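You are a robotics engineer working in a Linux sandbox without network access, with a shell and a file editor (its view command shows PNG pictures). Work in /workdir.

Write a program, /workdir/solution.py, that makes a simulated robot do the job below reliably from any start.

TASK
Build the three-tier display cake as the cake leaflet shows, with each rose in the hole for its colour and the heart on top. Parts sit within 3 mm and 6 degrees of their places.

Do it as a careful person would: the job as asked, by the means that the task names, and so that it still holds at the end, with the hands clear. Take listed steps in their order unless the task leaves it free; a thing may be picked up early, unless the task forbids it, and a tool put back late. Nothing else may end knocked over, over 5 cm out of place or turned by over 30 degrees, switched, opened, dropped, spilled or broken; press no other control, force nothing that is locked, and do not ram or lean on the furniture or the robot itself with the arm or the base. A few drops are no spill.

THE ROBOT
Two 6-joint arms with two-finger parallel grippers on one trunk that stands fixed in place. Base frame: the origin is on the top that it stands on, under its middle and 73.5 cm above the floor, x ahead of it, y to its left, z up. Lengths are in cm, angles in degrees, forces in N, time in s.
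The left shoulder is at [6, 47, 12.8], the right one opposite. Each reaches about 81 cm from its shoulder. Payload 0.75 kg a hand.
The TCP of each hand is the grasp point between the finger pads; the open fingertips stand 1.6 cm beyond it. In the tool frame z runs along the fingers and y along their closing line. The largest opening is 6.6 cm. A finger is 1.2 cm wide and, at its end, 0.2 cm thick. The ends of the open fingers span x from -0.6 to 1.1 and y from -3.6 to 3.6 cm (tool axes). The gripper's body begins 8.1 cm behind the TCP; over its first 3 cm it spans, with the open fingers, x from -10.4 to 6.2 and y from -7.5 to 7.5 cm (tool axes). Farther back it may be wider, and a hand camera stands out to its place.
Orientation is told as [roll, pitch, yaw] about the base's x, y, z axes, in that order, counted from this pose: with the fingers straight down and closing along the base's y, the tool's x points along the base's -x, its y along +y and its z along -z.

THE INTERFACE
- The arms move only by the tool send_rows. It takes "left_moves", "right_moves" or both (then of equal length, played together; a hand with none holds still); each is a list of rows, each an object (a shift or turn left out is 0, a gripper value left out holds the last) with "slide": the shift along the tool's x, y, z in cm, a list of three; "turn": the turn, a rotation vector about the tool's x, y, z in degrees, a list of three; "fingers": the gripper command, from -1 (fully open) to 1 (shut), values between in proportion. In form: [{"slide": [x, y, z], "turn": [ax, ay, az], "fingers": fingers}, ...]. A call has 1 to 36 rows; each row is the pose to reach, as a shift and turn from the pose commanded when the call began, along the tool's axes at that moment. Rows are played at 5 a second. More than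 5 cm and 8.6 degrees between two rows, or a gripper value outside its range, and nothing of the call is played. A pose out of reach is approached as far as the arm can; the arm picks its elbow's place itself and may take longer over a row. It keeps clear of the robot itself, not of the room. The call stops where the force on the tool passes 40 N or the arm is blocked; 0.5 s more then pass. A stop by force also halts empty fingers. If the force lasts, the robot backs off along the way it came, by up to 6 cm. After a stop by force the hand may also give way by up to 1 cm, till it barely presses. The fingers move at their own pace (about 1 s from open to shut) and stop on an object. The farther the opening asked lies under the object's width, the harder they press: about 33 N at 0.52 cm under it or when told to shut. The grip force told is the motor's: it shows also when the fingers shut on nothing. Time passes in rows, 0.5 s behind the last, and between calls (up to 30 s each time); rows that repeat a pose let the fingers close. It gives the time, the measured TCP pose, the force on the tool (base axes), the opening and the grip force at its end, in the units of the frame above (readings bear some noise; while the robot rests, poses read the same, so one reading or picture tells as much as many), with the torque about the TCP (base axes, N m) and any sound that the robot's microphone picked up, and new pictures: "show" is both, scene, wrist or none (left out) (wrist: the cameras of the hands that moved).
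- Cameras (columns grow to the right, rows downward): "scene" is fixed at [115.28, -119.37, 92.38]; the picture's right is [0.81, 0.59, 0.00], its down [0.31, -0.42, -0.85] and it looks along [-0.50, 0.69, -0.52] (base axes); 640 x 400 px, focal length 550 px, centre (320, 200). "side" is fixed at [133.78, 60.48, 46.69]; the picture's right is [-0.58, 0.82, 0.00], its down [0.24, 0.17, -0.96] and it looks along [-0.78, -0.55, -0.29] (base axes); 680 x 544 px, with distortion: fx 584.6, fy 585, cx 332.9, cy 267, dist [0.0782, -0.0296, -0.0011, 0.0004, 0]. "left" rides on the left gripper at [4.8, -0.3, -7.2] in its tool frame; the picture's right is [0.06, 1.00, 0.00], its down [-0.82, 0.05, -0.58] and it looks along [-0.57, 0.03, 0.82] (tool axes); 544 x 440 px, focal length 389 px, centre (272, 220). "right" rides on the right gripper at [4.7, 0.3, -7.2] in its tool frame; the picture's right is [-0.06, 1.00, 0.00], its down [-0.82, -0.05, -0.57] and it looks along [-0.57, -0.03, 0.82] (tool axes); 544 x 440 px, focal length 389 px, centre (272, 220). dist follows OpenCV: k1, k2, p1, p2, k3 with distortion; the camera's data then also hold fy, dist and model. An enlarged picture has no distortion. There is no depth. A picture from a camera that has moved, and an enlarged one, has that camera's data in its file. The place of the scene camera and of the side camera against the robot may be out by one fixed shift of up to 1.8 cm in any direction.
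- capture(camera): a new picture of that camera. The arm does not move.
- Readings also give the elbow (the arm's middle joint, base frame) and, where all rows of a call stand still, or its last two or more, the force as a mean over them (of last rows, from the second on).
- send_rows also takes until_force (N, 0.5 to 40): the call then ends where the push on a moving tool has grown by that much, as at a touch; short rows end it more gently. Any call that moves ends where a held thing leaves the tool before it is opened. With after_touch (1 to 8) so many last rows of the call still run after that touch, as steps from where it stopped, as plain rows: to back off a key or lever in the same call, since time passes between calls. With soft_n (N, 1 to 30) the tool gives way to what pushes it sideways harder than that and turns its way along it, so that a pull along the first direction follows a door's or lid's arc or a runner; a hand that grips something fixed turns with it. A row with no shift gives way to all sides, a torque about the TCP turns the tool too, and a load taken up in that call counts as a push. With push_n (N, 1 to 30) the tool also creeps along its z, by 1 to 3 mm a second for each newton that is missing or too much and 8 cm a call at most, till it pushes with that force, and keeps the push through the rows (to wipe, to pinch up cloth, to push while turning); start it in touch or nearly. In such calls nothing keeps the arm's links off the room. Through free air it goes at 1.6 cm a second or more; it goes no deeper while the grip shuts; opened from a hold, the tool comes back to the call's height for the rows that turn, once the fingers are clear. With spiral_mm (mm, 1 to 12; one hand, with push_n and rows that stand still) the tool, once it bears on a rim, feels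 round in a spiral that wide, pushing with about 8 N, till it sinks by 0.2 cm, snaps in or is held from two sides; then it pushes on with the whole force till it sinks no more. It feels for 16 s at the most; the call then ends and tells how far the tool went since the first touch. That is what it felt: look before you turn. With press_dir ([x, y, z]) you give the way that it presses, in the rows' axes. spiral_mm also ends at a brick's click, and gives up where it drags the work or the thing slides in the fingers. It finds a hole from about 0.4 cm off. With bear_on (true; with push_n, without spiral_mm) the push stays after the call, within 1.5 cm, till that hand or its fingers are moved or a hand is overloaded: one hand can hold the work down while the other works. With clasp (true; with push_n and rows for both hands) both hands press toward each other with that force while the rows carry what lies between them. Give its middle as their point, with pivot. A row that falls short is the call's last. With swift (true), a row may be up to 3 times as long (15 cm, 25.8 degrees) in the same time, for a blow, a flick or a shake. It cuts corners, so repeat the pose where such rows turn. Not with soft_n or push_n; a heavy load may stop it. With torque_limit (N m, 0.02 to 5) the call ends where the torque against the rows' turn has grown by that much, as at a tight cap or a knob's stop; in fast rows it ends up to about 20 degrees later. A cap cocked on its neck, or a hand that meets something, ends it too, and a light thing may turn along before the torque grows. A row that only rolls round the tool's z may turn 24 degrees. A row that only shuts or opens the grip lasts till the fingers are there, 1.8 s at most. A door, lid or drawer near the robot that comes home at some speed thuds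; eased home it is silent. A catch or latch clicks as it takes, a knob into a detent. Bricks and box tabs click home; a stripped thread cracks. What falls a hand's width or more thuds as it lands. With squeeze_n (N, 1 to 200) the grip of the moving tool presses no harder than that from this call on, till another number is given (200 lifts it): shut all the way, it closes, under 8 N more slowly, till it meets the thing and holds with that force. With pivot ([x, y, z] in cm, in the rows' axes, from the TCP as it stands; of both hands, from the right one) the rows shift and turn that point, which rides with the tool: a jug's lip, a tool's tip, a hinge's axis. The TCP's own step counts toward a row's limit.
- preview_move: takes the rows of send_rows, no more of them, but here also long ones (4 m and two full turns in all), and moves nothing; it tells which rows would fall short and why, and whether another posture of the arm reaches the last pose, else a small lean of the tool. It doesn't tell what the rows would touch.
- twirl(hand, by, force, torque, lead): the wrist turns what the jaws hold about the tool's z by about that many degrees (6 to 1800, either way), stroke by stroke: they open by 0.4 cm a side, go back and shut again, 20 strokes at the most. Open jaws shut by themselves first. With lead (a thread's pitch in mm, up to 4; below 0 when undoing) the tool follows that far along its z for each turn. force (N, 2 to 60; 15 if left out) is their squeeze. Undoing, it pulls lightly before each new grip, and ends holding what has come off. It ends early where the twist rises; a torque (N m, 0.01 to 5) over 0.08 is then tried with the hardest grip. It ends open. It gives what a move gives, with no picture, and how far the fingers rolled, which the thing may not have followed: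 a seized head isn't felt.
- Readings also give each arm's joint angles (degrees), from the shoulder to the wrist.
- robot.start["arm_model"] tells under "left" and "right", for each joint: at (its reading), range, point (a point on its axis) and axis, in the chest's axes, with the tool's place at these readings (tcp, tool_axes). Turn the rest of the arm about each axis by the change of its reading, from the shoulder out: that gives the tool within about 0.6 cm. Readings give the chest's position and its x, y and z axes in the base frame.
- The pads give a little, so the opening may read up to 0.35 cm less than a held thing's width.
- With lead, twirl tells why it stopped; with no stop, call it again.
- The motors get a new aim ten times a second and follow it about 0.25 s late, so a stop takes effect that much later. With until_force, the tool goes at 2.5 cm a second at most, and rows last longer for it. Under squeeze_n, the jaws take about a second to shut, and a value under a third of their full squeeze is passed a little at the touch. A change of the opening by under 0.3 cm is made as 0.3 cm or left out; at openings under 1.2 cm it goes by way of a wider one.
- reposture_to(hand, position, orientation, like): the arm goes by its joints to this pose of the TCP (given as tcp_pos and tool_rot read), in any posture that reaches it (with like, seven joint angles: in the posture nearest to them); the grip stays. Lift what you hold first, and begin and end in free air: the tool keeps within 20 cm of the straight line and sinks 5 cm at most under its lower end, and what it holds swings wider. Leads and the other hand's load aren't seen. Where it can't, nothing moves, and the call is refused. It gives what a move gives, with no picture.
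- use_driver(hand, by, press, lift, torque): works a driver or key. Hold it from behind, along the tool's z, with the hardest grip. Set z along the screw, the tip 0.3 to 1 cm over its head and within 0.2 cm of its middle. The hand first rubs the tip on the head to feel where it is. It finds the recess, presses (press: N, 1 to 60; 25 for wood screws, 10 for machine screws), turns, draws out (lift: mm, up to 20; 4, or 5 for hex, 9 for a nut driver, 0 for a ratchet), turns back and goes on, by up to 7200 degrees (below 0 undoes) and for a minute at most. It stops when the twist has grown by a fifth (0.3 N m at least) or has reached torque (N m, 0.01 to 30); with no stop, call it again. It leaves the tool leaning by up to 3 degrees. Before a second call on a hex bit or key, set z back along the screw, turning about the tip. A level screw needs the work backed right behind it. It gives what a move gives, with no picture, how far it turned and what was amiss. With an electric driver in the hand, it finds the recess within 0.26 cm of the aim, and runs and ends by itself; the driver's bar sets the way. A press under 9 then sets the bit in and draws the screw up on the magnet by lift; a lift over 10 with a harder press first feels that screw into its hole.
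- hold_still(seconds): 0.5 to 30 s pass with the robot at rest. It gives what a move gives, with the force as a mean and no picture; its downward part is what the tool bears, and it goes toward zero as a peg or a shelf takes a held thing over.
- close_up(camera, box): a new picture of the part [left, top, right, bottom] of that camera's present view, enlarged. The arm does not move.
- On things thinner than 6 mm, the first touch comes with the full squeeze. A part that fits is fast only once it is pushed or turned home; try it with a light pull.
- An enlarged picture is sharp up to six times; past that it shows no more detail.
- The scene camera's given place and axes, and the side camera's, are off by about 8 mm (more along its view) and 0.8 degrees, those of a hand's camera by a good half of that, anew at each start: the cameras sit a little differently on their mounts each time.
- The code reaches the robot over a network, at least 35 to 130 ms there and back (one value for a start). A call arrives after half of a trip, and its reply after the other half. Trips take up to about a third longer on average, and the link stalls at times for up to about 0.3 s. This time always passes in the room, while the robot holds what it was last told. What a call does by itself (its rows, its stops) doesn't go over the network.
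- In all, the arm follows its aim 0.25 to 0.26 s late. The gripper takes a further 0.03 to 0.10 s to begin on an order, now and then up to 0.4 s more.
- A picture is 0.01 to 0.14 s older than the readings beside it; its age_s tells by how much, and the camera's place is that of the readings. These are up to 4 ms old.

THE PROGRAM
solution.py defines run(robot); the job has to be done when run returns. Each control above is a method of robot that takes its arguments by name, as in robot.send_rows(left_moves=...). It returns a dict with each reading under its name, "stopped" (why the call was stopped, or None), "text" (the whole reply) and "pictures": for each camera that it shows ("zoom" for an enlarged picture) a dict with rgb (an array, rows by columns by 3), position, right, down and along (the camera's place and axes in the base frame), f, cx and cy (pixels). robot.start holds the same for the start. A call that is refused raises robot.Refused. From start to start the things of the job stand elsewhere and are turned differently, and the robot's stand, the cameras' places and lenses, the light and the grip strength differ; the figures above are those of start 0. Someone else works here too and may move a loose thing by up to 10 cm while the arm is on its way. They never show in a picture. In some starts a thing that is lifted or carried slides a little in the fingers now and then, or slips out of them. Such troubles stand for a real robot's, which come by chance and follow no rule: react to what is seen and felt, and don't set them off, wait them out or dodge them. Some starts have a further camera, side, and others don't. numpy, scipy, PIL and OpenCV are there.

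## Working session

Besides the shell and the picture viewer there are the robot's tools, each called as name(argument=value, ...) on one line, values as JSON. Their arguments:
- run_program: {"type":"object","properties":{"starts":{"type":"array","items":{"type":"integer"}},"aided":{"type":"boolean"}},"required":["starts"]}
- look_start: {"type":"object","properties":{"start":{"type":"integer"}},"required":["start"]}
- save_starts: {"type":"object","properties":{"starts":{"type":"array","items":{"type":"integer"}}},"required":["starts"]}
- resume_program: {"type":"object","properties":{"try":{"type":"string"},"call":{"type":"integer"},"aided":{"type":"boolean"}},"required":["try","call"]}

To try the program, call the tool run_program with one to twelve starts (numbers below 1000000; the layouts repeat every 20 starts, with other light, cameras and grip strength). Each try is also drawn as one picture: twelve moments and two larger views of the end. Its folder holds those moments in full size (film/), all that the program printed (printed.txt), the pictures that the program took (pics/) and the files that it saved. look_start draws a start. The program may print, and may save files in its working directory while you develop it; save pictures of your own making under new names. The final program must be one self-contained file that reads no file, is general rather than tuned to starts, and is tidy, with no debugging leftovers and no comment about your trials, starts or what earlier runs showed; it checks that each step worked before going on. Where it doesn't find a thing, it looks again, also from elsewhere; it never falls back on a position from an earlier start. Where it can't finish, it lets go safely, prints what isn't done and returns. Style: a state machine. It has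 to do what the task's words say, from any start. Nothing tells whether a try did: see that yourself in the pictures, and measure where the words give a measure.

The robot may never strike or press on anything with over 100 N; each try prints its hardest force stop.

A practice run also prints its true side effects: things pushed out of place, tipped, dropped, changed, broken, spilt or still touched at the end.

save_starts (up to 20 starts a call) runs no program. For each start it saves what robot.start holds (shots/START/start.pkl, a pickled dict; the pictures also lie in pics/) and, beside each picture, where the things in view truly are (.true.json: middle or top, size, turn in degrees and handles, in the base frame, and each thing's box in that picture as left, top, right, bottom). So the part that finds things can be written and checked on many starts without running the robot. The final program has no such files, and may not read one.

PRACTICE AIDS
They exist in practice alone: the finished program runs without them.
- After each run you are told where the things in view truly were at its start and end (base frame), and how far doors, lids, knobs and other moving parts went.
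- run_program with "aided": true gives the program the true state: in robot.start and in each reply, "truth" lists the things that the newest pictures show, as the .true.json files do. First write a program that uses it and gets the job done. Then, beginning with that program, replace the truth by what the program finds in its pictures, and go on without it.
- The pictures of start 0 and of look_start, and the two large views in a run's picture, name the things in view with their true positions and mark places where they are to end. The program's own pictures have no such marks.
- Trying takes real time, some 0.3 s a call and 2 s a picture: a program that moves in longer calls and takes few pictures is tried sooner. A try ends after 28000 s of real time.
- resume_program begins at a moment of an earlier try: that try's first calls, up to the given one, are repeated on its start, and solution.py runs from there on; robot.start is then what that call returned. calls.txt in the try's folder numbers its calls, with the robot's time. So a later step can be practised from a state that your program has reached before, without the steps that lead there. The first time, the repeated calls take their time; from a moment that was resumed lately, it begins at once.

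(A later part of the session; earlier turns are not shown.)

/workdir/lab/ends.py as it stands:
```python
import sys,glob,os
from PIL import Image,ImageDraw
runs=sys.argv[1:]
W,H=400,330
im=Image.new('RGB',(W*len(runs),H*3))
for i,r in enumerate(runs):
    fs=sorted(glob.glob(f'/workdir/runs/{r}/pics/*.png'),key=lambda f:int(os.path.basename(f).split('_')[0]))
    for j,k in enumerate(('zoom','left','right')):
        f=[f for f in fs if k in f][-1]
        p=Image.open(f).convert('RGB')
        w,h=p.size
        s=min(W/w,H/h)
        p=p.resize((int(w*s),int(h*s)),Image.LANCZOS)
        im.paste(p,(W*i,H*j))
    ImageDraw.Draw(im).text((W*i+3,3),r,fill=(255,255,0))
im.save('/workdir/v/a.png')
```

run_program(starts=[372,373,374,375,376,377,378,379])

```text
start 372: the program ran to its end; ended at 1044 s after 748 calls; force stops 0; side effects: none; picture: runs/034_start372/film.png
truly, at the start (base frame, cm): bottom tier middle [42.5, 2.5, 4.1], turned 90.0 degrees; pillar middle [31.2, -31.1, 4.5], turned -29.0 degrees; pillar middle [47.6, -35.0, 4.5], turned -69.0 degrees; pillar middle [61.4, -25.8, 4.5], turned -1.0 degrees; pillar middle [63.6, -18.8, 4.5], turned 15.0 degrees; pillar middle [41.3, -34.0, 4.5], turned 22.0 degrees; red rose middle [62.0, -14.2, 3.0], turned -89.0 degrees; red rose middle [61.2, -33.4, 3.0], turned 165.0 degrees; middle tier middle [41.5, 23.6, 4.9], turned 92.0 degrees; red rose middle [59.7, 11.3, 3.0], turned -120.0 degrees; pink rose middle [32.6, -18.2, 3.0], turned 13.0 degrees; pink rose middle [51.5, -22.5, 2.9], turned -161.0 degrees; pillar middle [41.5, -12.8, 4.5], turned -84.0 degrees; pink rose middle [56.1, 35.4, 3.0], turned 82.0 degrees; yellow rose middle [52.2, -14.2, 3.0], turned 41.0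 degrees; yellow rose middle [57.2, -9.4, 3.0], turned 176.0 degrees
truly, at the end (base frame, cm): bottom tier middle [42.5, 2.5, 4.1], turned 90.0 degrees; pillar middle [44.1, 0.0, 17.6], turned -39.0 degrees; pillar middle [44.9, 6.5, 8.5], turned -99.0 degrees; pillar middle [44.9, -1.5, 8.5], turned 47.0 degrees; pillar middle [44.0, 5.0, 17.6], turned 71.0 degrees; pillar middle [39.7, 2.5, 17.6], turned -24.0 degrees; red rose middle [34.9, 2.4, 7.2], turned -63.0 degrees; red rose middle [46.3, -4.1, 7.2], turned -167.0 degrees; middle tier middle [42.6, 2.5, 14.7], turned -150.0 degrees; red rose middle [46.3, 9.1, 7.2], turned -15.0 degrees; pink rose middle [38.7, -4.1, 7.2], turned -4.0 degrees; pink rose middle [50.1, 2.5, 7.2], turned -133.0 degrees; pillar middle [38.0, 2.5, 8.5], turned -85.0 degrees; pink rose middle [38.7, 9.0, 7.2], turned 61.0 degrees; yellow rose middle [40.4, 6.3, 16.3], turned 75.0 degrees; yellow rose middle [47.0, 2.5, 16.3], turned 162.0 degrees
Not found: nothing
The right arm takes a pink rose to a better spot.
The right arm takes a pillar to the cake.
The pillar sits in its place.
The right arm takes a pillar to the cake.
The pillar sits in its place.
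The right arm takes a pillar to the cake.
The pillar sits in its place.
The right arm takes a pink rose to the cake.
The pink rose sits in its place.
The right arm takes a red rose to the cake.
The red rose sits in its place.
The left arm takes a red rose to the cake.
The red rose has to be found anew.
Not found: nothing
The left arm takes a red rose to the cake.
The red rose sits in its place.
The right arm takes a red rose to the cake.
The red rose sits in its place.
The right arm takes a pink rose to the cake.
The pink rose sits in its place.
The left arm takes a pink rose to the cake.
The pink rose sits in its place.
The left arm takes a middle tier to the cake.
The middle tier sits in its place.
The right arm takes a pillar to the cake.
The pillar sits in its place.
The right arm takes a pillar to the cake.
The pillar sits in its place.
The right arm takes a pillar to the cake.
The pillar sits in its place.
The right arm takes a yellow rose to the cake.
The yellow rose sits in its place.
The right arm takes a yellow rose to the cake.
The yellow rose doesn't go in.
The yellow rose doesn't go in.
The yellow rose sits in its place.
The right arm takes a yellow rose to the cake.
The yellow rose sits in its place.
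The left arm takes a top tier to the cake.
The top tier sits in its place.
The left arm takes a heart to the cake.
The heart sits in its place.
The cake is built.

start 373: the program ran to its end; ended at 1004 s after 700 calls; force stops 0; side effects: none; picture: runs/034_start373/film.png
truly, at the start (base frame, cm): bottom tier middle [42.5, -2.5, 4.1], turned 90.0 degrees; pillar middle [57.5, -3.6, 4.5], turned 23.0 degrees; pillar middle [46.4, -21.7, 4.5], turned 145.0 degrees; pillar middle [62.1, -23.3, 2.2], turned -90.0 degrees; pillar middle [41.9, -50.6, 1.0], turned -84.0 degrees; pillar middle [60.5, -33.0, 4.5], turned 39.0 degrees; red rose middle [38.8, -23.9, 2.6], turned 161.0 degrees; red rose middle [52.2, -28.7, 3.0], turned -144.0 degrees; middle tier middle [38.5, 18.3, 4.9], turned 80.0 degrees; red rose middle [58.7, 9.3, 3.0], turned 65.0 degrees; pink rose middle [33.0, -25.3, 3.0], turned 148.0 degrees; pink rose middle [61.7, -1.9, 3.0], turned 168.0 degrees; pillar middle [51.5, -19.1, 4.5], turned 28.0 degrees; pink rose middle [63.2, -10.7, 3.0], turned -70.0 degrees; yellow rose middle [41.8, -19.0, 3.0], turned 122.0 degrees; yellow rose middle [57.9, -9.3, 3.0], turned -98.0 degrees
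truly, at the end (base frame, cm): bottom tier middle [42.5, -2.5, 4.1], turned 90.0 degrees; pillar middle [44.0, -0.1, 17.6], turned -1.0 degrees; pillar middle [44.8, 1.4, 8.5], turned 156.0 degrees; pillar middle [39.5, -2.6, 17.6], turned 82.0 degrees; pillar middle [43.9, -5.1, 17.6], turned 77.0 degrees; pillar middle [37.9, -2.5, 8.5], turned 88.0 degrees; red rose middle [46.3, -9.1, 7.2], turned -133.0 degrees; red rose middle [34.9, -2.5, 7.2], turned -82.0 degrees; middle tier middle [42.5, -2.6, 14.7], turned -30.0 degrees; red rose middle [46.3, 4.0, 7.2], turned 44.0 degrees; pink rose middle [38.7, -9.1, 7.2], turned 114.0 degrees; pink rose middle [38.7, 4.1, 7.2], turned 148.0 degrees; pillar middle [44.8, -6.5, 8.5], turned 27.0 degrees; pink rose middle [50.1, -2.5, 7.2], turned -35.0 degrees; yellow rose middle [46.9, -2.6, 16.3], turned 164.0 degrees; yellow rose middle [40.3, -6.4, 16.3], turned -83.0 degrees
Not found: nothing
The left arm takes a heart to a better spot.
The right arm takes a pillar to the cake.
The pillar sits in its place.
The right arm takes a pillar to the cake.
The pillar sits in its place.
The right arm takes a pillar to the cake.
The pillar sits in its place.
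The right arm takes a pink rose to the cake.
The pink rose sits in its place.
The right arm takes a pink rose to the cake.
The pink rose sits in its place.
The left arm takes a red rose to the cake.
The red rose sits in its place.
The right arm takes a red rose to the cake.
The red rose sits in its place.
The right arm takes a red rose to the cake.
The red rose sits in its place.
The right arm takes a pink rose to the cake.
The pink rose sits in its place.
The left arm takes a middle tier to the cake.
The middle tier sits in its place.
The right arm takes a pillar to the cake.
The pillar sits in its place.
The right arm takes a pillar to the cake.
The pillar sits in its place.
The right arm takes a pillar to the cake.
The pillar sits in its place.
The right arm takes a yellow rose to the cake.
The yellow rose sits in its place.
The left arm takes a yellow rose to the cake.
The yellow rose sits in its place.
The right arm takes a yellow rose to the cake.
The yellow rose sits in its place.
The left arm takes a top tier to the cake.
The top tier sits in its place.
The left arm takes a heart to the cake.
The heart sits in its place.
The cake is built.

start 374: the program ran to its end; ended at 1155 s after 805 calls; force stops 0; side effects: none; picture: runs/034_start374/film.png
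truly, at the start (base frame, cm): bottom tier middle [47.5, 2.5, 4.1], turned 90.0 degrees; pillar middle [33.5, -23.2, 1.4], turned 109.0 degrees; pillar middle [65.9, -4.8, 4.5], turned 61.0 degrees; pillar middle [54.3, -35.4, 4.5], turned 166.0 degrees; pillar middle [37.6, -16.7, 4.5], turned 73.0 degrees; pillar middle [64.0, -15.8, 4.5], turned 151.0 degrees; red rose middle [38.0, -12.6, 3.0], turned -105.0 degrees; red rose middle [54.9, -14.6, 3.0], turned 80.0 degrees; middle tier middle [43.5, 22.5, 4.9], turned 90.0 degrees; red rose middle [61.2, 32.7, 3.0], turned 120.0 degrees; pink rose middle [49.4, -14.7, 3.0], turned -72.0 degrees; pink rose middle [64.8, -21.2, 3.0], turned 30.0 degrees; pillar middle [45.5, -19.7, 4.1], turned -38.0 degrees; pink rose middle [63.5, 6.6, 3.0], turned 117.0 degrees; yellow rose middle [29.1, -31.2, 1.8], turned 33.0 degrees; yellow rose middle [50.4, -31.3, 2.3], turned -73.0 degrees
truly, at the end (base frame, cm): bottom tier middle [47.5, 2.5, 4.1], turned 90.0 degrees; pillar middle [49.0, 4.9, 17.6], turned -80.0 degrees; pillar middle [49.8, -1.5, 8.5], turned 64.0 degrees; pillar middle [42.9, 2.4, 8.5], turned -153.0 degrees; pillar middle [44.7, 2.4, 17.6], turned 136.0 degrees; pillar middle [49.8, 6.4, 8.5], turned 179.0 degrees; red rose middle [51.4, -4.1, 7.2], turned -6.0 degrees; red rose middle [39.9, 2.5, 7.2], turned 20.0 degrees; middle tier middle [47.5, 2.4, 14.7], turned -150.0 degrees; red rose middle [51.4, 9.0, 7.2], turned -14.0 degrees; pink rose middle [55.1, 2.5, 7.2], turned -96.0 degrees; pink rose middle [43.7, -4.1, 7.2], turned 48.0 degrees; pillar middle [49.0, -0.1, 17.6], turned 6.0 degrees; pink rose middle [43.7, 9.0, 7.2], turned 80.0 degrees; yellow rose middle [51.9, 2.4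, 16.3], turned 115.0 degrees; yellow rose middle [45.4, -1.4, 16.3], turned -114.0 degrees
Not found: nothing
The right arm takes a yellow rose to a better spot.
The right arm takes a yellow rose to a better spot.
The left arm takes a heart to a better spot.
The right arm takes a pillar to the cake.
The pillar sits in its place.
The right arm takes a pillar to the cake.
The pillar sits in its place.
The right arm takes a pillar to the cake.
The pillar sits in its place.
The right arm takes a pink rose to the cake.
The pink rose sits in its place.
The right arm takes a red rose to the cake.
The red rose sits in its place.
The right arm takes a red rose to the cake.
The red rose sits in its place.
The left arm takes a red rose to the cake.
The red rose sits in its place.
The right arm takes a pink rose to the cake.
The pink rose sits in its place.
The left arm takes a pink rose to the cake.
The pink rose sits in its place.
The left arm takes a middle tier to the cake.
The middle tier sits in its place.
The right arm takes a pillar to the cake.
The pillar sits in its place.
The right arm takes a pillar to the cake.
The pillar sits in its place.
The right arm takes a pillar to the cake.
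The pillar sits in its place.
The right arm takes a yellow rose to the cake.
The yellow rose has to be found anew.
Not found: nothing
The right arm takes a yellow rose to the cake.
The yellow rose sits in its place.
The right arm takes a yellow rose to the cake.
The yellow rose sits in its place.
The left arm takes a yellow rose to the cake.
The yellow rose sits in its place.
The left arm takes a top tier to the cake.
The top tier sits in its place.
The left arm takes a heart to the cake.
The heart sits in its place.
The cake is built.

start 375: the program ran to its end; ended at 981 s after 676 calls; force stops 0; side effects: none; picture: runs/034_start375/film.png
truly, at the start (base frame, cm): bottom tier middle [53.3, -4.6, 4.1], turned -50.0 degrees; pillar middle [33.6, -9.9, 4.5], turned 141.0 degrees; pillar middle [31.6, -29.2, 3.3], turned 171.0 degrees; pillar middle [33.7, -20.3, 4.5], turned 67.0 degrees; pillar middle [30.1, -36.5, 1.4], turned 137.0 degrees; pillar middle [48.5, -37.8, 4.5], turned -71.0 degrees; red rose middle [54.2, -40.4, 1.8], turned -44.0 degrees; red rose middle [62.3, -30.9, 3.0], turned 104.0 degrees; middle tier middle [40.2, 18.0, 4.9], turned 90.0 degrees; red rose middle [64.0, 33.0, 3.0], turned -111.0 degrees; pink rose middle [63.1, -25.9, 3.0], turned 18.0 degrees; pink rose middle [63.0, -38.8, 3.0], turned -80.0 degrees; pillar middle [34.7, -3.5, 4.5], turned 51.0 degrees; pink rose middle [61.6, 28.0, 3.0], turned -130.0 degrees; yellow rose middle [46.8, -32.8, 2.3], turned -92.0 degrees; yellow rose middle [52.8, -34.9, 3.0], turned 14.0 degrees
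truly, at the end (base frame, cm): bottom tier middle [53.3, -4.6, 4.1], turned -50.0 degrees; pillar middle [56.9, -1.7, 8.5], turned 71.0 degrees; pillar middle [55.6, -2.8, 17.6], turned -132.0 degrees; pillar middle [53.9, -7.5, 17.6], turned 55.0 degrees; pillar middle [50.6, -3.7, 17.6], turned -131.0 degrees; pillar middle [54.1, -9.2, 8.5], turned 40.0 degrees; red rose middle [59.1, 0.2, 7.2], turned -60.0 degrees; red rose middle [54.7, -12.1, 7.2], turned 122.0 degrees; middle tier middle [53.4, -4.6, 14.7], turned -171.0 degrees; red rose middle [46.2, -2.1, 7.2], turned -95.0 degrees; pink rose middle [47.5, -9.5, 7.2], turned 38.0 degrees; pink rose middle [60.5, -7.2, 7.2], turned -49.0 degrees; pillar middle [49.0, -3.0, 8.5], turned 77.0 degrees; pink rose middle [52.0, 2.8, 7.2], turned -165.0 degrees; yellow rose middle [50.0, -7.5, 16.3], turned 145.0 degrees; yellow rose middle [57.5, -6.2, 16.3], turned 30.0 degrees
Not found: nothing
The right arm takes a pillar to the cake.
The pillar sits in its place.
The left arm takes a pillar to the cake.
The pillar sits in its place.
The right arm takes a pillar to the cake.
The pillar sits in its place.
The right arm takes a red rose to the cake.
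The red rose sits in its place.
The right arm takes a pink rose to the cake.
The pink rose sits in its place.
The left arm takes a pink rose to the cake.
The pink rose sits in its place.
The left arm takes a red rose to the cake.
The red rose sits in its place.
The right arm takes a red rose to the cake.
The red rose sits in its place.
The right arm takes a pink rose to the cake.
The pink rose sits in its place.
The left arm takes a middle tier to the cake.
The middle tier has to be found anew.
Not found: nothing
The left arm takes a middle tier to the cake.
The middle tier sits in its place.
The right arm takes a pillar to the cake.
The pillar sits in its place.
The right arm takes a pillar to the cake.
The pillar sits in its place.
The right arm takes a pillar to the cake.
The pillar sits in its place.
The right arm takes a yellow rose to the cake.
The yellow rose sits in its place.
The left arm takes a yellow rose to the cake.
The yellow rose sits in its place.
The right arm takes a yellow rose to the cake.
The yellow rose sits in its place.
The left arm takes a top tier to the cake.
The top tier sits in its place.
The left arm takes a heart to the cake.
The heart sits in its place.
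The cake is built.

start 376: the program ran to its end; ended at 1007 s after 712 calls; force stops 0; side effects: none; picture: runs/034_start376/film.png
truly, at the start (base frame, cm): bottom tier middle [47.5, 2.5, 4.1], turned 90.0 degrees; pillar middle [45.3, -35.3, 4.5], turned -35.0 degrees; pillar middle [64.7, -20.0, 4.5], turned 126.0 degrees; pillar middle [44.0, -30.9, 4.5], turned 84.0 degrees; pillar middle [37.2, -36.4, 3.3], turned 119.0 degrees; pillar middle [61.2, -13.9, 4.5], turned -92.0 degrees; red rose middle [41.7, -13.6, 3.0], turned 126.0 degrees; red rose middle [37.9, -22.7, 3.0], turned 149.0 degrees; middle tier middle [43.5, 22.5, 4.9], turned 90.0 degrees; red rose middle [50.3, 40.3, 3.0], turned 90.0 degrees; pink rose middle [68.9, -32.5, 3.0], turned -79.0 degrees; pink rose middle [65.0, 7.3, 3.0], turned 60.0 degrees; pillar middle [37.9, -10.5, 4.5], turned -175.0 degrees; pink rose middle [68.1, 29.8, 3.0], turned -117.0 degrees; yellow rose middle [36.4, -30.8, 3.0], turned 24.0 degrees; yellow rose middle [45.0, -11.4, 3.0], turned 52.0 degrees
truly, at the end (base frame, cm): bottom tier middle [47.5, 2.5, 4.1], turned 90.0 degrees; pillar middle [49.9, 6.5, 8.5], turned -86.0 degrees; pillar middle [44.7, 2.4, 17.6], turned 157.0 degrees; pillar middle [49.9, -1.5, 8.5], turned 63.0 degrees; pillar middle [49.1, 5.0, 17.6], turned 111.0 degrees; pillar middle [43.0, 2.5, 8.5], turned -68.0 degrees; red rose middle [51.3, -4.1, 7.2], turned -104.0 degrees; red rose middle [40.0, 2.5, 7.2], turned -177.0 degrees; middle tier middle [47.6, 2.5, 14.7], turned -150.0 degrees; red rose middle [51.3, 9.0, 7.2], turned 98.0 degrees; pink rose middle [43.7, -4.1, 7.2], turned -23.0 degrees; pink rose middle [43.8, 9.1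, 7.2], turned 14.0 degrees; pillar middle [49.0, 0.0, 17.6], turned -174.0 degrees; pink rose middle [55.1, 2.5, 7.2], turned -168.0 degrees; yellow rose middle [52.0, 2.5, 16.3], turned 104.0 degrees; yellow rose middle [45.4, -1.3, 16.3], turned 63.0 degrees
Not found: nothing
The right arm takes a red rose to a better spot.
The right arm takes a red rose to a better spot.
The left arm takes a heart to a better spot.
The right arm takes a pillar to the cake.
The pillar sits in its place.
The right arm takes a pillar to the cake.
The pillar sits in its place.
The right arm takes a pillar to the cake.
The pillar sits in its place.
The left arm takes a pink rose to the cake.
The pink rose sits in its place.
The right arm takes a red rose to the cake.
The red rose sits in its place.
The right arm takes a red rose to the cake.
The red rose sits in its place.
The left arm takes a red rose to the cake.
The red rose sits in its place.
The right arm takes a pink rose to the cake.
The pink rose sits in its place.
The left arm takes a pink rose to the cake.
The pink rose sits in its place.
The left arm takes a middle tier to the cake.
The middle tier sits in its place.
The right arm takes a pillar to the cake.
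The pillar sits in its place.
The right arm takes a pillar to the cake.
The pillar sits in its place.
The right arm takes a pillar to the cake.
The pillar sits in its place.
The right arm takes a yellow rose to the cake.
The yellow rose sits in its place.
The right arm takes a yellow rose to the cake.
The yellow rose sits in its place.
The left arm takes a yellow rose to the cake.
The yellow rose sits in its place.
The left arm takes a top tier to the cake.
The top tier sits in its place.
The left arm takes a heart to the cake.
The heart sits in its place.
The cake is built.

start 377: the program ran to its end; ended at 1051 s after 776 calls; force stops 0; side effects: none; picture: runs/034_start377/film.png
truly, at the start (base frame, cm): bottom tier middle [47.5, 2.5, 4.1], turned 90.0 degrees; pillar middle [51.1, -23.8, 4.5], turned -19.0 degrees; pillar middle [50.5, -41.7, 1.0], turned -179.0 degrees; pillar middle [65.6, -3.4, 4.5], turned 146.0 degrees; pillar middle [36.6, -29.0, 4.5], turned 20.0 degrees; pillar middle [36.5, -23.9, 4.5], turned -10.0 degrees; red rose middle [58.3, -34.4, 3.0], turned 77.0 degrees; red rose middle [65.6, -35.4, 3.0], turned 4.0 degrees; middle tier middle [43.5, 22.5, 4.9], turned 90.0 degrees; red rose middle [67.8, 32.8, 3.0], turned -34.0 degrees; pink rose middle [37.6, -14.5, 3.0], turned -28.0 degrees; pink rose middle [50.7, -15.0, 2.3], turned -84.0 degrees; pillar middle [56.0, -24.5, 4.5], turned 48.0 degrees; pink rose middle [45.5, 39.3, 3.0], turned -172.0 degrees; yellow rose middle [69.5, 3.4, 1.8], turned -104.0 degrees; yellow rose middle [47.2, -13.4, 3.0], turned -43.0 degrees
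truly, at the end (base frame, cm): bottom tier middle [47.5, 2.5, 4.1], turned 90.0 degrees; pillar middle [42.9, 2.5, 8.5], turned 2.0 degrees; pillar middle [44.7, 2.5, 17.6], turned -81.0 degrees; pillar middle [49.0, 5.0, 17.6], turned 158.0 degrees; pillar middle [49.0, 0.0, 17.6], turned 128.0 degrees; pillar middle [49.8, 6.5, 8.5], turned -94.0 degrees; red rose middle [51.3, -4.1, 7.2], turned 123.0 degrees; red rose middle [39.9, 2.5, 7.2], turned 83.0 degrees; middle tier middle [47.6, 2.6, 14.7], turned -150.0 degrees; red rose middle [51.3, 9.1, 7.2], turned -142.0 degrees; pink rose middle [43.7, -4.1, 7.2], turned -32.0 degrees; pink rose middle [55.1, 2.5, 7.2], turned -152.0 degrees; pillar middle [49.8, -1.5, 8.5], turned 63.0 degrees; pink rose middle [43.7, 9.0, 7.2], turned -175.0 degrees; yellow rose middle [52.0, 2.5, 16.3], turned -120.0 degrees; yellow rose middle [45.4, -1.2, 16.3], turned -29.0 degrees
Not found: nothing
The right arm takes a pillar to the cake.
The pillar sits in its place.
The right arm takes a pillar to the cake.
The pillar sits in its place.
The right arm takes a pillar to the cake.
The pillar sits in its place.
The left arm takes a yellow rose to a better spot.
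The right arm takes a pink rose to the cake.
The pink rose sits in its place.
The right arm takes a red rose to the cake.
The red rose sits in its place.
The left arm takes a red rose to the cake.
The red rose sits in its place.
The right arm takes a red rose to the cake.
The red rose sits in its place.
The right arm takes a pink rose to the cake.
The pink rose sits in its place.
The left arm takes a pink rose to the cake.
The pink rose sits in its place.
The left arm takes a middle tier to the cake.
The middle tier sits in its place.
The right arm takes a pillar to the cake.
The pillar sits in its place.
The right arm takes a pillar to the cake.
The pillar sits in its place.
The right arm takes a pillar to the cake.
The pillar sits in its place.
The left arm takes a yellow rose to the cake.
The yellow rose sits in its place.
The right arm takes a yellow rose to the cake.
The yellow rose sits in its place.
The left arm takes a yellow rose to the cake.
The yellow rose sits in its place.
The left arm takes a top tier to the cake.
The top tier sits in its place.
The left arm takes a heart to the cake.
The heart sits in its place.
The cake is built.

start 378: the program ran to its end; ended at 1089 s after 786 calls; force stops 0; side effects: none; picture: runs/034_start378/film.png
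truly, at the start (base frame, cm): bottom tier middle [42.5, -2.5, 4.1], turned 90.0 degrees; pillar middle [61.5, -33.6, 4.5], turned -149.0 degrees; pillar middle [62.8, -28.6, 4.5], turned 168.0 degrees; pillar middle [60.1, -1.9, 4.5], turned -93.0 degrees; pillar middle [31.6, -19.5, 4.5], turned 96.0 degrees; pillar middle [59.7, -23.5, 4.5], turned 119.0 degrees; red rose middle [52.0, -25.6, 2.9], turned 170.0 degrees; red rose middle [59.6, -15.9, 3.0], turned 101.0 degrees; middle tier middle [39.8, 18.0, 4.9], turned -162.0 degrees; red rose middle [64.5, 22.8, 1.8], turned 0.0 degrees; pink rose middle [42.8, -18.9, 3.0], turned -18.0 degrees; pink rose middle [47.7, -19.6, 3.0], turned -1.0 degrees; pillar middle [34.6, -40.1, 4.5], turned 90.0 degrees; pink rose middle [60.7, 28.6, 3.0], turned -75.0 degrees; yellow rose middle [63.9, -6.7, 3.0], turned 92.0 degrees; yellow rose middle [52.3, -18.6, 3.0], turned -64.0 degrees
truly, at the end (base frame, cm): bottom tier middle [42.5, -2.5, 4.1], turned 90.0 degrees; pillar middle [44.9, 1.5, 8.5], turned -102.0 degrees; pillar middle [39.6, -2.4, 17.6], turned -140.0 degrees; pillar middle [44.0, 0.0, 17.6], turned -106.0 degrees; pillar middle [37.9, -2.5, 8.5], turned 176.0 degrees; pillar middle [44.8, -6.5, 8.5], turned 147.0 degrees; red rose middle [46.3, -9.0, 7.2], turned 115.0 degrees; red rose middle [34.9, -2.5, 7.2], turned 68.0 degrees; middle tier middle [42.5, -2.5, 14.7], turned 89.0 degrees; red rose middle [46.3, 4.0, 7.2], turned -105.0 degrees; pink rose middle [50.2, -2.5, 7.2], turned 92.0 degrees; pink rose middle [38.7, -9.0, 7.2], turned 17.0 degrees; pillar middle [43.9, -5.0, 17.6], turned 72.0 degrees; pink rose middle [38.7, 4.1, 7.2], turned -100.0 degrees; yellow rose middle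 [46.9, -2.5, 16.3], turned 119.0 degrees; yellow rose middle [40.3, -6.2, 16.3], turned -65.0 degrees
Not found: nothing
The right arm takes a red rose to a better spot.
The left arm takes a heart to a better spot.
The right arm takes a pillar to the cake.
The pillar sits in its place.
The right arm takes a pillar to the cake.
The pillar sits in its place.
The right arm takes a pillar to the cake.
The pillar sits in its place.
The right arm takes a pink rose to the cake.
The pink rose sits in its place.
The left arm takes a red rose to the cake.
The red rose sits in its place.
The right arm takes a red rose to the cake.
The red rose sits in its place.
The left arm takes a pink rose to the cake.
The pink rose sits in its place.
The right arm takes a red rose to the cake.
The red rose sits in its place.
The right arm takes a pink rose to the cake.
The pink rose sits in its place.
The left arm takes a middle tier to the cake.
The middle tier sits in its place.
The right arm takes a pillar to the cake.
The pillar sits in its place.
The right arm takes a pillar to the cake.
The pillar sits in its place.
The right arm takes a pillar to the cake.
The pillar sits in its place.
The right arm takes a yellow rose to the cake.
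The yellow rose sits in its place.
The left arm takes a yellow rose to the cake.
The yellow rose sits in its place.
The right arm takes a yellow rose to the cake.
The yellow rose sits in its place.
The left arm takes a top tier to the cake.
The top tier sits in its place.
The left arm takes a heart to the cake.
The heart sits in its place.
The cake is built.

start 379: the program ran to its end; ended at 1256 s after 829 calls; force stops 0; side effects: none; picture: runs/034_start379/film.png
truly, at the start (base frame, cm): bottom tier middle [42.5, -2.5, 4.1], turned 90.0 degrees; pillar middle [35.9, -19.3, 4.5], turned -149.0 degrees; pillar middle [50.3, -28.4, 4.5], turned -64.0 degrees; pillar middle [58.5, -17.5, 4.5], turned -57.0 degrees; pillar middle [49.2, -19.9, 4.5], turned -102.0 degrees; pillar middle [43.6, -16.8, 4.5], turned -52.0 degrees; red rose middle [47.1, -43.0, 1.8], turned 0.0 degrees; red rose middle [32.7, -37.7, 3.0], turned 42.0 degrees; middle tier middle [38.5, 17.5, 4.9], turned 90.0 degrees; red rose middle [60.2, 11.1, 3.0], turned 108.0 degrees; pink rose middle [62.1, -13.4, 3.0], turned 97.0 degrees; pink rose middle [45.9, -24.4, 3.0], turned -173.0 degrees; pillar middle [59.8, -23.8, 4.5], turned -49.0 degrees; pink rose middle [53.3, 15.6, 3.0], turned -118.0 degrees; yellow rose middle [59.7, -37.8, 3.0], turned -44.0 degrees; yellow rose middle [53.7, -39.6, 3.0], turned 1.0 degrees
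truly, at the end (base frame, cm): bottom tier middle [42.5, -2.5, 4.1], turned 90.0 degrees; pillar middle [44.1, 0.0, 17.6], turned -173.0 degrees; pillar middle [44.9, 1.5, 8.5], turned -42.0 degrees; pillar middle [37.9, -2.5, 8.5], turned -58.0 degrees; pillar middle [39.7, -2.5, 17.6], turned -91.0 degrees; pillar middle [44.0, -5.0, 17.6], turned -44.0 degrees; red rose middle [46.4, -9.1, 7.2], turned -2.0 degrees; red rose middle [46.3, 4.1, 7.2], turned 133.0 degrees; middle tier middle [42.6, -2.5, 14.7], turned -150.0 degrees; red rose middle [35.0, -2.5, 7.2], turned 73.0 degrees; pink rose middle [38.7, 4.1, 7.2], turned 158.0 degrees; pink rose middle [50.1, -2.5, 7.2], turned 148.0 degrees; pillar middle [44.8, -6.5, 8.5], turned -15.0 degrees; pink rose middle [38.7, -9.1, 7.2], turned 127.0 degrees; yellow rose middle [40.3, -6.3, 16.3], turned 17.0 degrees; yellow rose middle [47.0, -2.5, 16.3], turned -177.0 degrees
Not found: nothing
The right arm takes a red rose to a better spot.
The right arm takes a red rose to a better spot.
The left arm takes a heart to a better spot.
The left arm takes a heart to a better spot.
The fingers stopped at 2.21 cm, not at about 3.8 cm.
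The right arm takes a pillar to the cake.
The pillar sits in its place.
The right arm takes a pillar to the cake.
The pillar sits in its place.
The right arm takes a pillar to the cake.
The pillar sits in its place.
The left arm takes a heart to a better spot.
The right arm takes a red rose to the cake.
The red rose sits in its place.
The right arm takes a pink rose to the cake.
The pink rose sits in its place.
The left arm takes a pink rose to the cake.
The pink rose sits in its place.
The right arm takes a pink rose to the cake.
The pink rose sits in its place.
The right arm takes a red rose to the cake.
In state take: something holds the right hand up
The right arm takes a red rose to the cake.
The red rose sits in its place.
The left arm takes a red rose to the cake.
The red rose sits in its place.
The left arm takes a middle tier to the cake.
The middle tier sits in its place.
The right arm takes a pillar to the cake.
The pillar sits in its place.
The right arm takes a pillar to the cake.
The pillar sits in its place.
The right arm takes a pillar to the cake.
The pillar sits in its place.
The right arm takes a yellow rose to the cake.
The yellow rose sits in its place.
The left arm takes a yellow rose to the cake.
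The yellow rose sits in its place.
The right arm takes a yellow rose to the cake.
The yellow rose sits in its place.
The left arm takes a top tier to the cake.
The left arm takes a top tier to the cake.
The top tier sits in its place.
The left arm takes a heart to the cake.
The heart sits in its place.
The cake is built.
```

```bash
cd /workdir && python3 lab/ends.py runs/034_start372 runs/034_start373 runs/034_start374 runs/034_start375 && cp v/a.png v/e1.png && python3 lab/ends.py runs/034_start376 runs/034_start377 runs/034_start378 runs/034_start379 && cp v/a.png v/e2.png; cp solution.py /workdir/final_034.py
```

```text
Traceback (most recent call last):
  File "/workdir/lab/ends.py", line 9, in <module>
    f=[f for f in fs if k in f][-1]
      ~~~~~~~~~~~~~~~~~~~~~~~~~^^^^
IndexError: list index out of range
```

View /workdir/v/e1.png

```text
The path /workdir/v/e1.png does not exist. Please provide a valid path.
```

View /workdir/v/e2.png

```text
The path /workdir/v/e2.png does not exist. Please provide a valid path.
```

```bash
cd /workdir && cat lab/ends.py; ls runs/034_start372 runs/034_start372/film | head -40
```

```text
import sys,glob,os
from PIL import Image,ImageDraw
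runs=sys.argv[1:]
W,H=400,330
im=Image.new('RGB',(W*len(runs),H*3))
for i,r in enumerate(runs):
    fs=sorted(glob.glob(f'/workdir/runs/{r}/pics/*.png'),key=lambda f:int(os.path.basename(f).split('_')[0]))
    for j,k in enumerate(('zoom','left','right')):
        f=[f for f in fs if k in f][-1]
        p=Image.open(f).convert('RGB')
        w,h=p.size
        s=min(W/w,H/h)
        p=p.resize((int(w*s),int(h*s)),Image.LANCZOS)
        im.paste(p,(W*i,H*j))
    ImageDraw.Draw(im).text((W*i+3,3),r,fill=(255,255,0))
im.save('/workdir/v/a.png')
runs/034_start372:
calls.txt
film
film.png
pics
printed.txt
solution.py

runs/034_start372/film:
00_0s.png
01_23s.png
02_82s.png
03_117s.png
04_190s.png
05_240s.png
06_357s.png
07_443s.png
08_617s.png
09_762s.png
10_991s.png
11_1044s.png
```

```bash
cd /workdir && python3 lab/ends.py 034_start372 034_start373 034_start374 034_start375 && cp v/a.png v/e1.png && python3 lab/ends.py 034_start376 034_start377 034_start378 034_start379 && cp v/a.png v/e2.png
```

```text
(no output)
```

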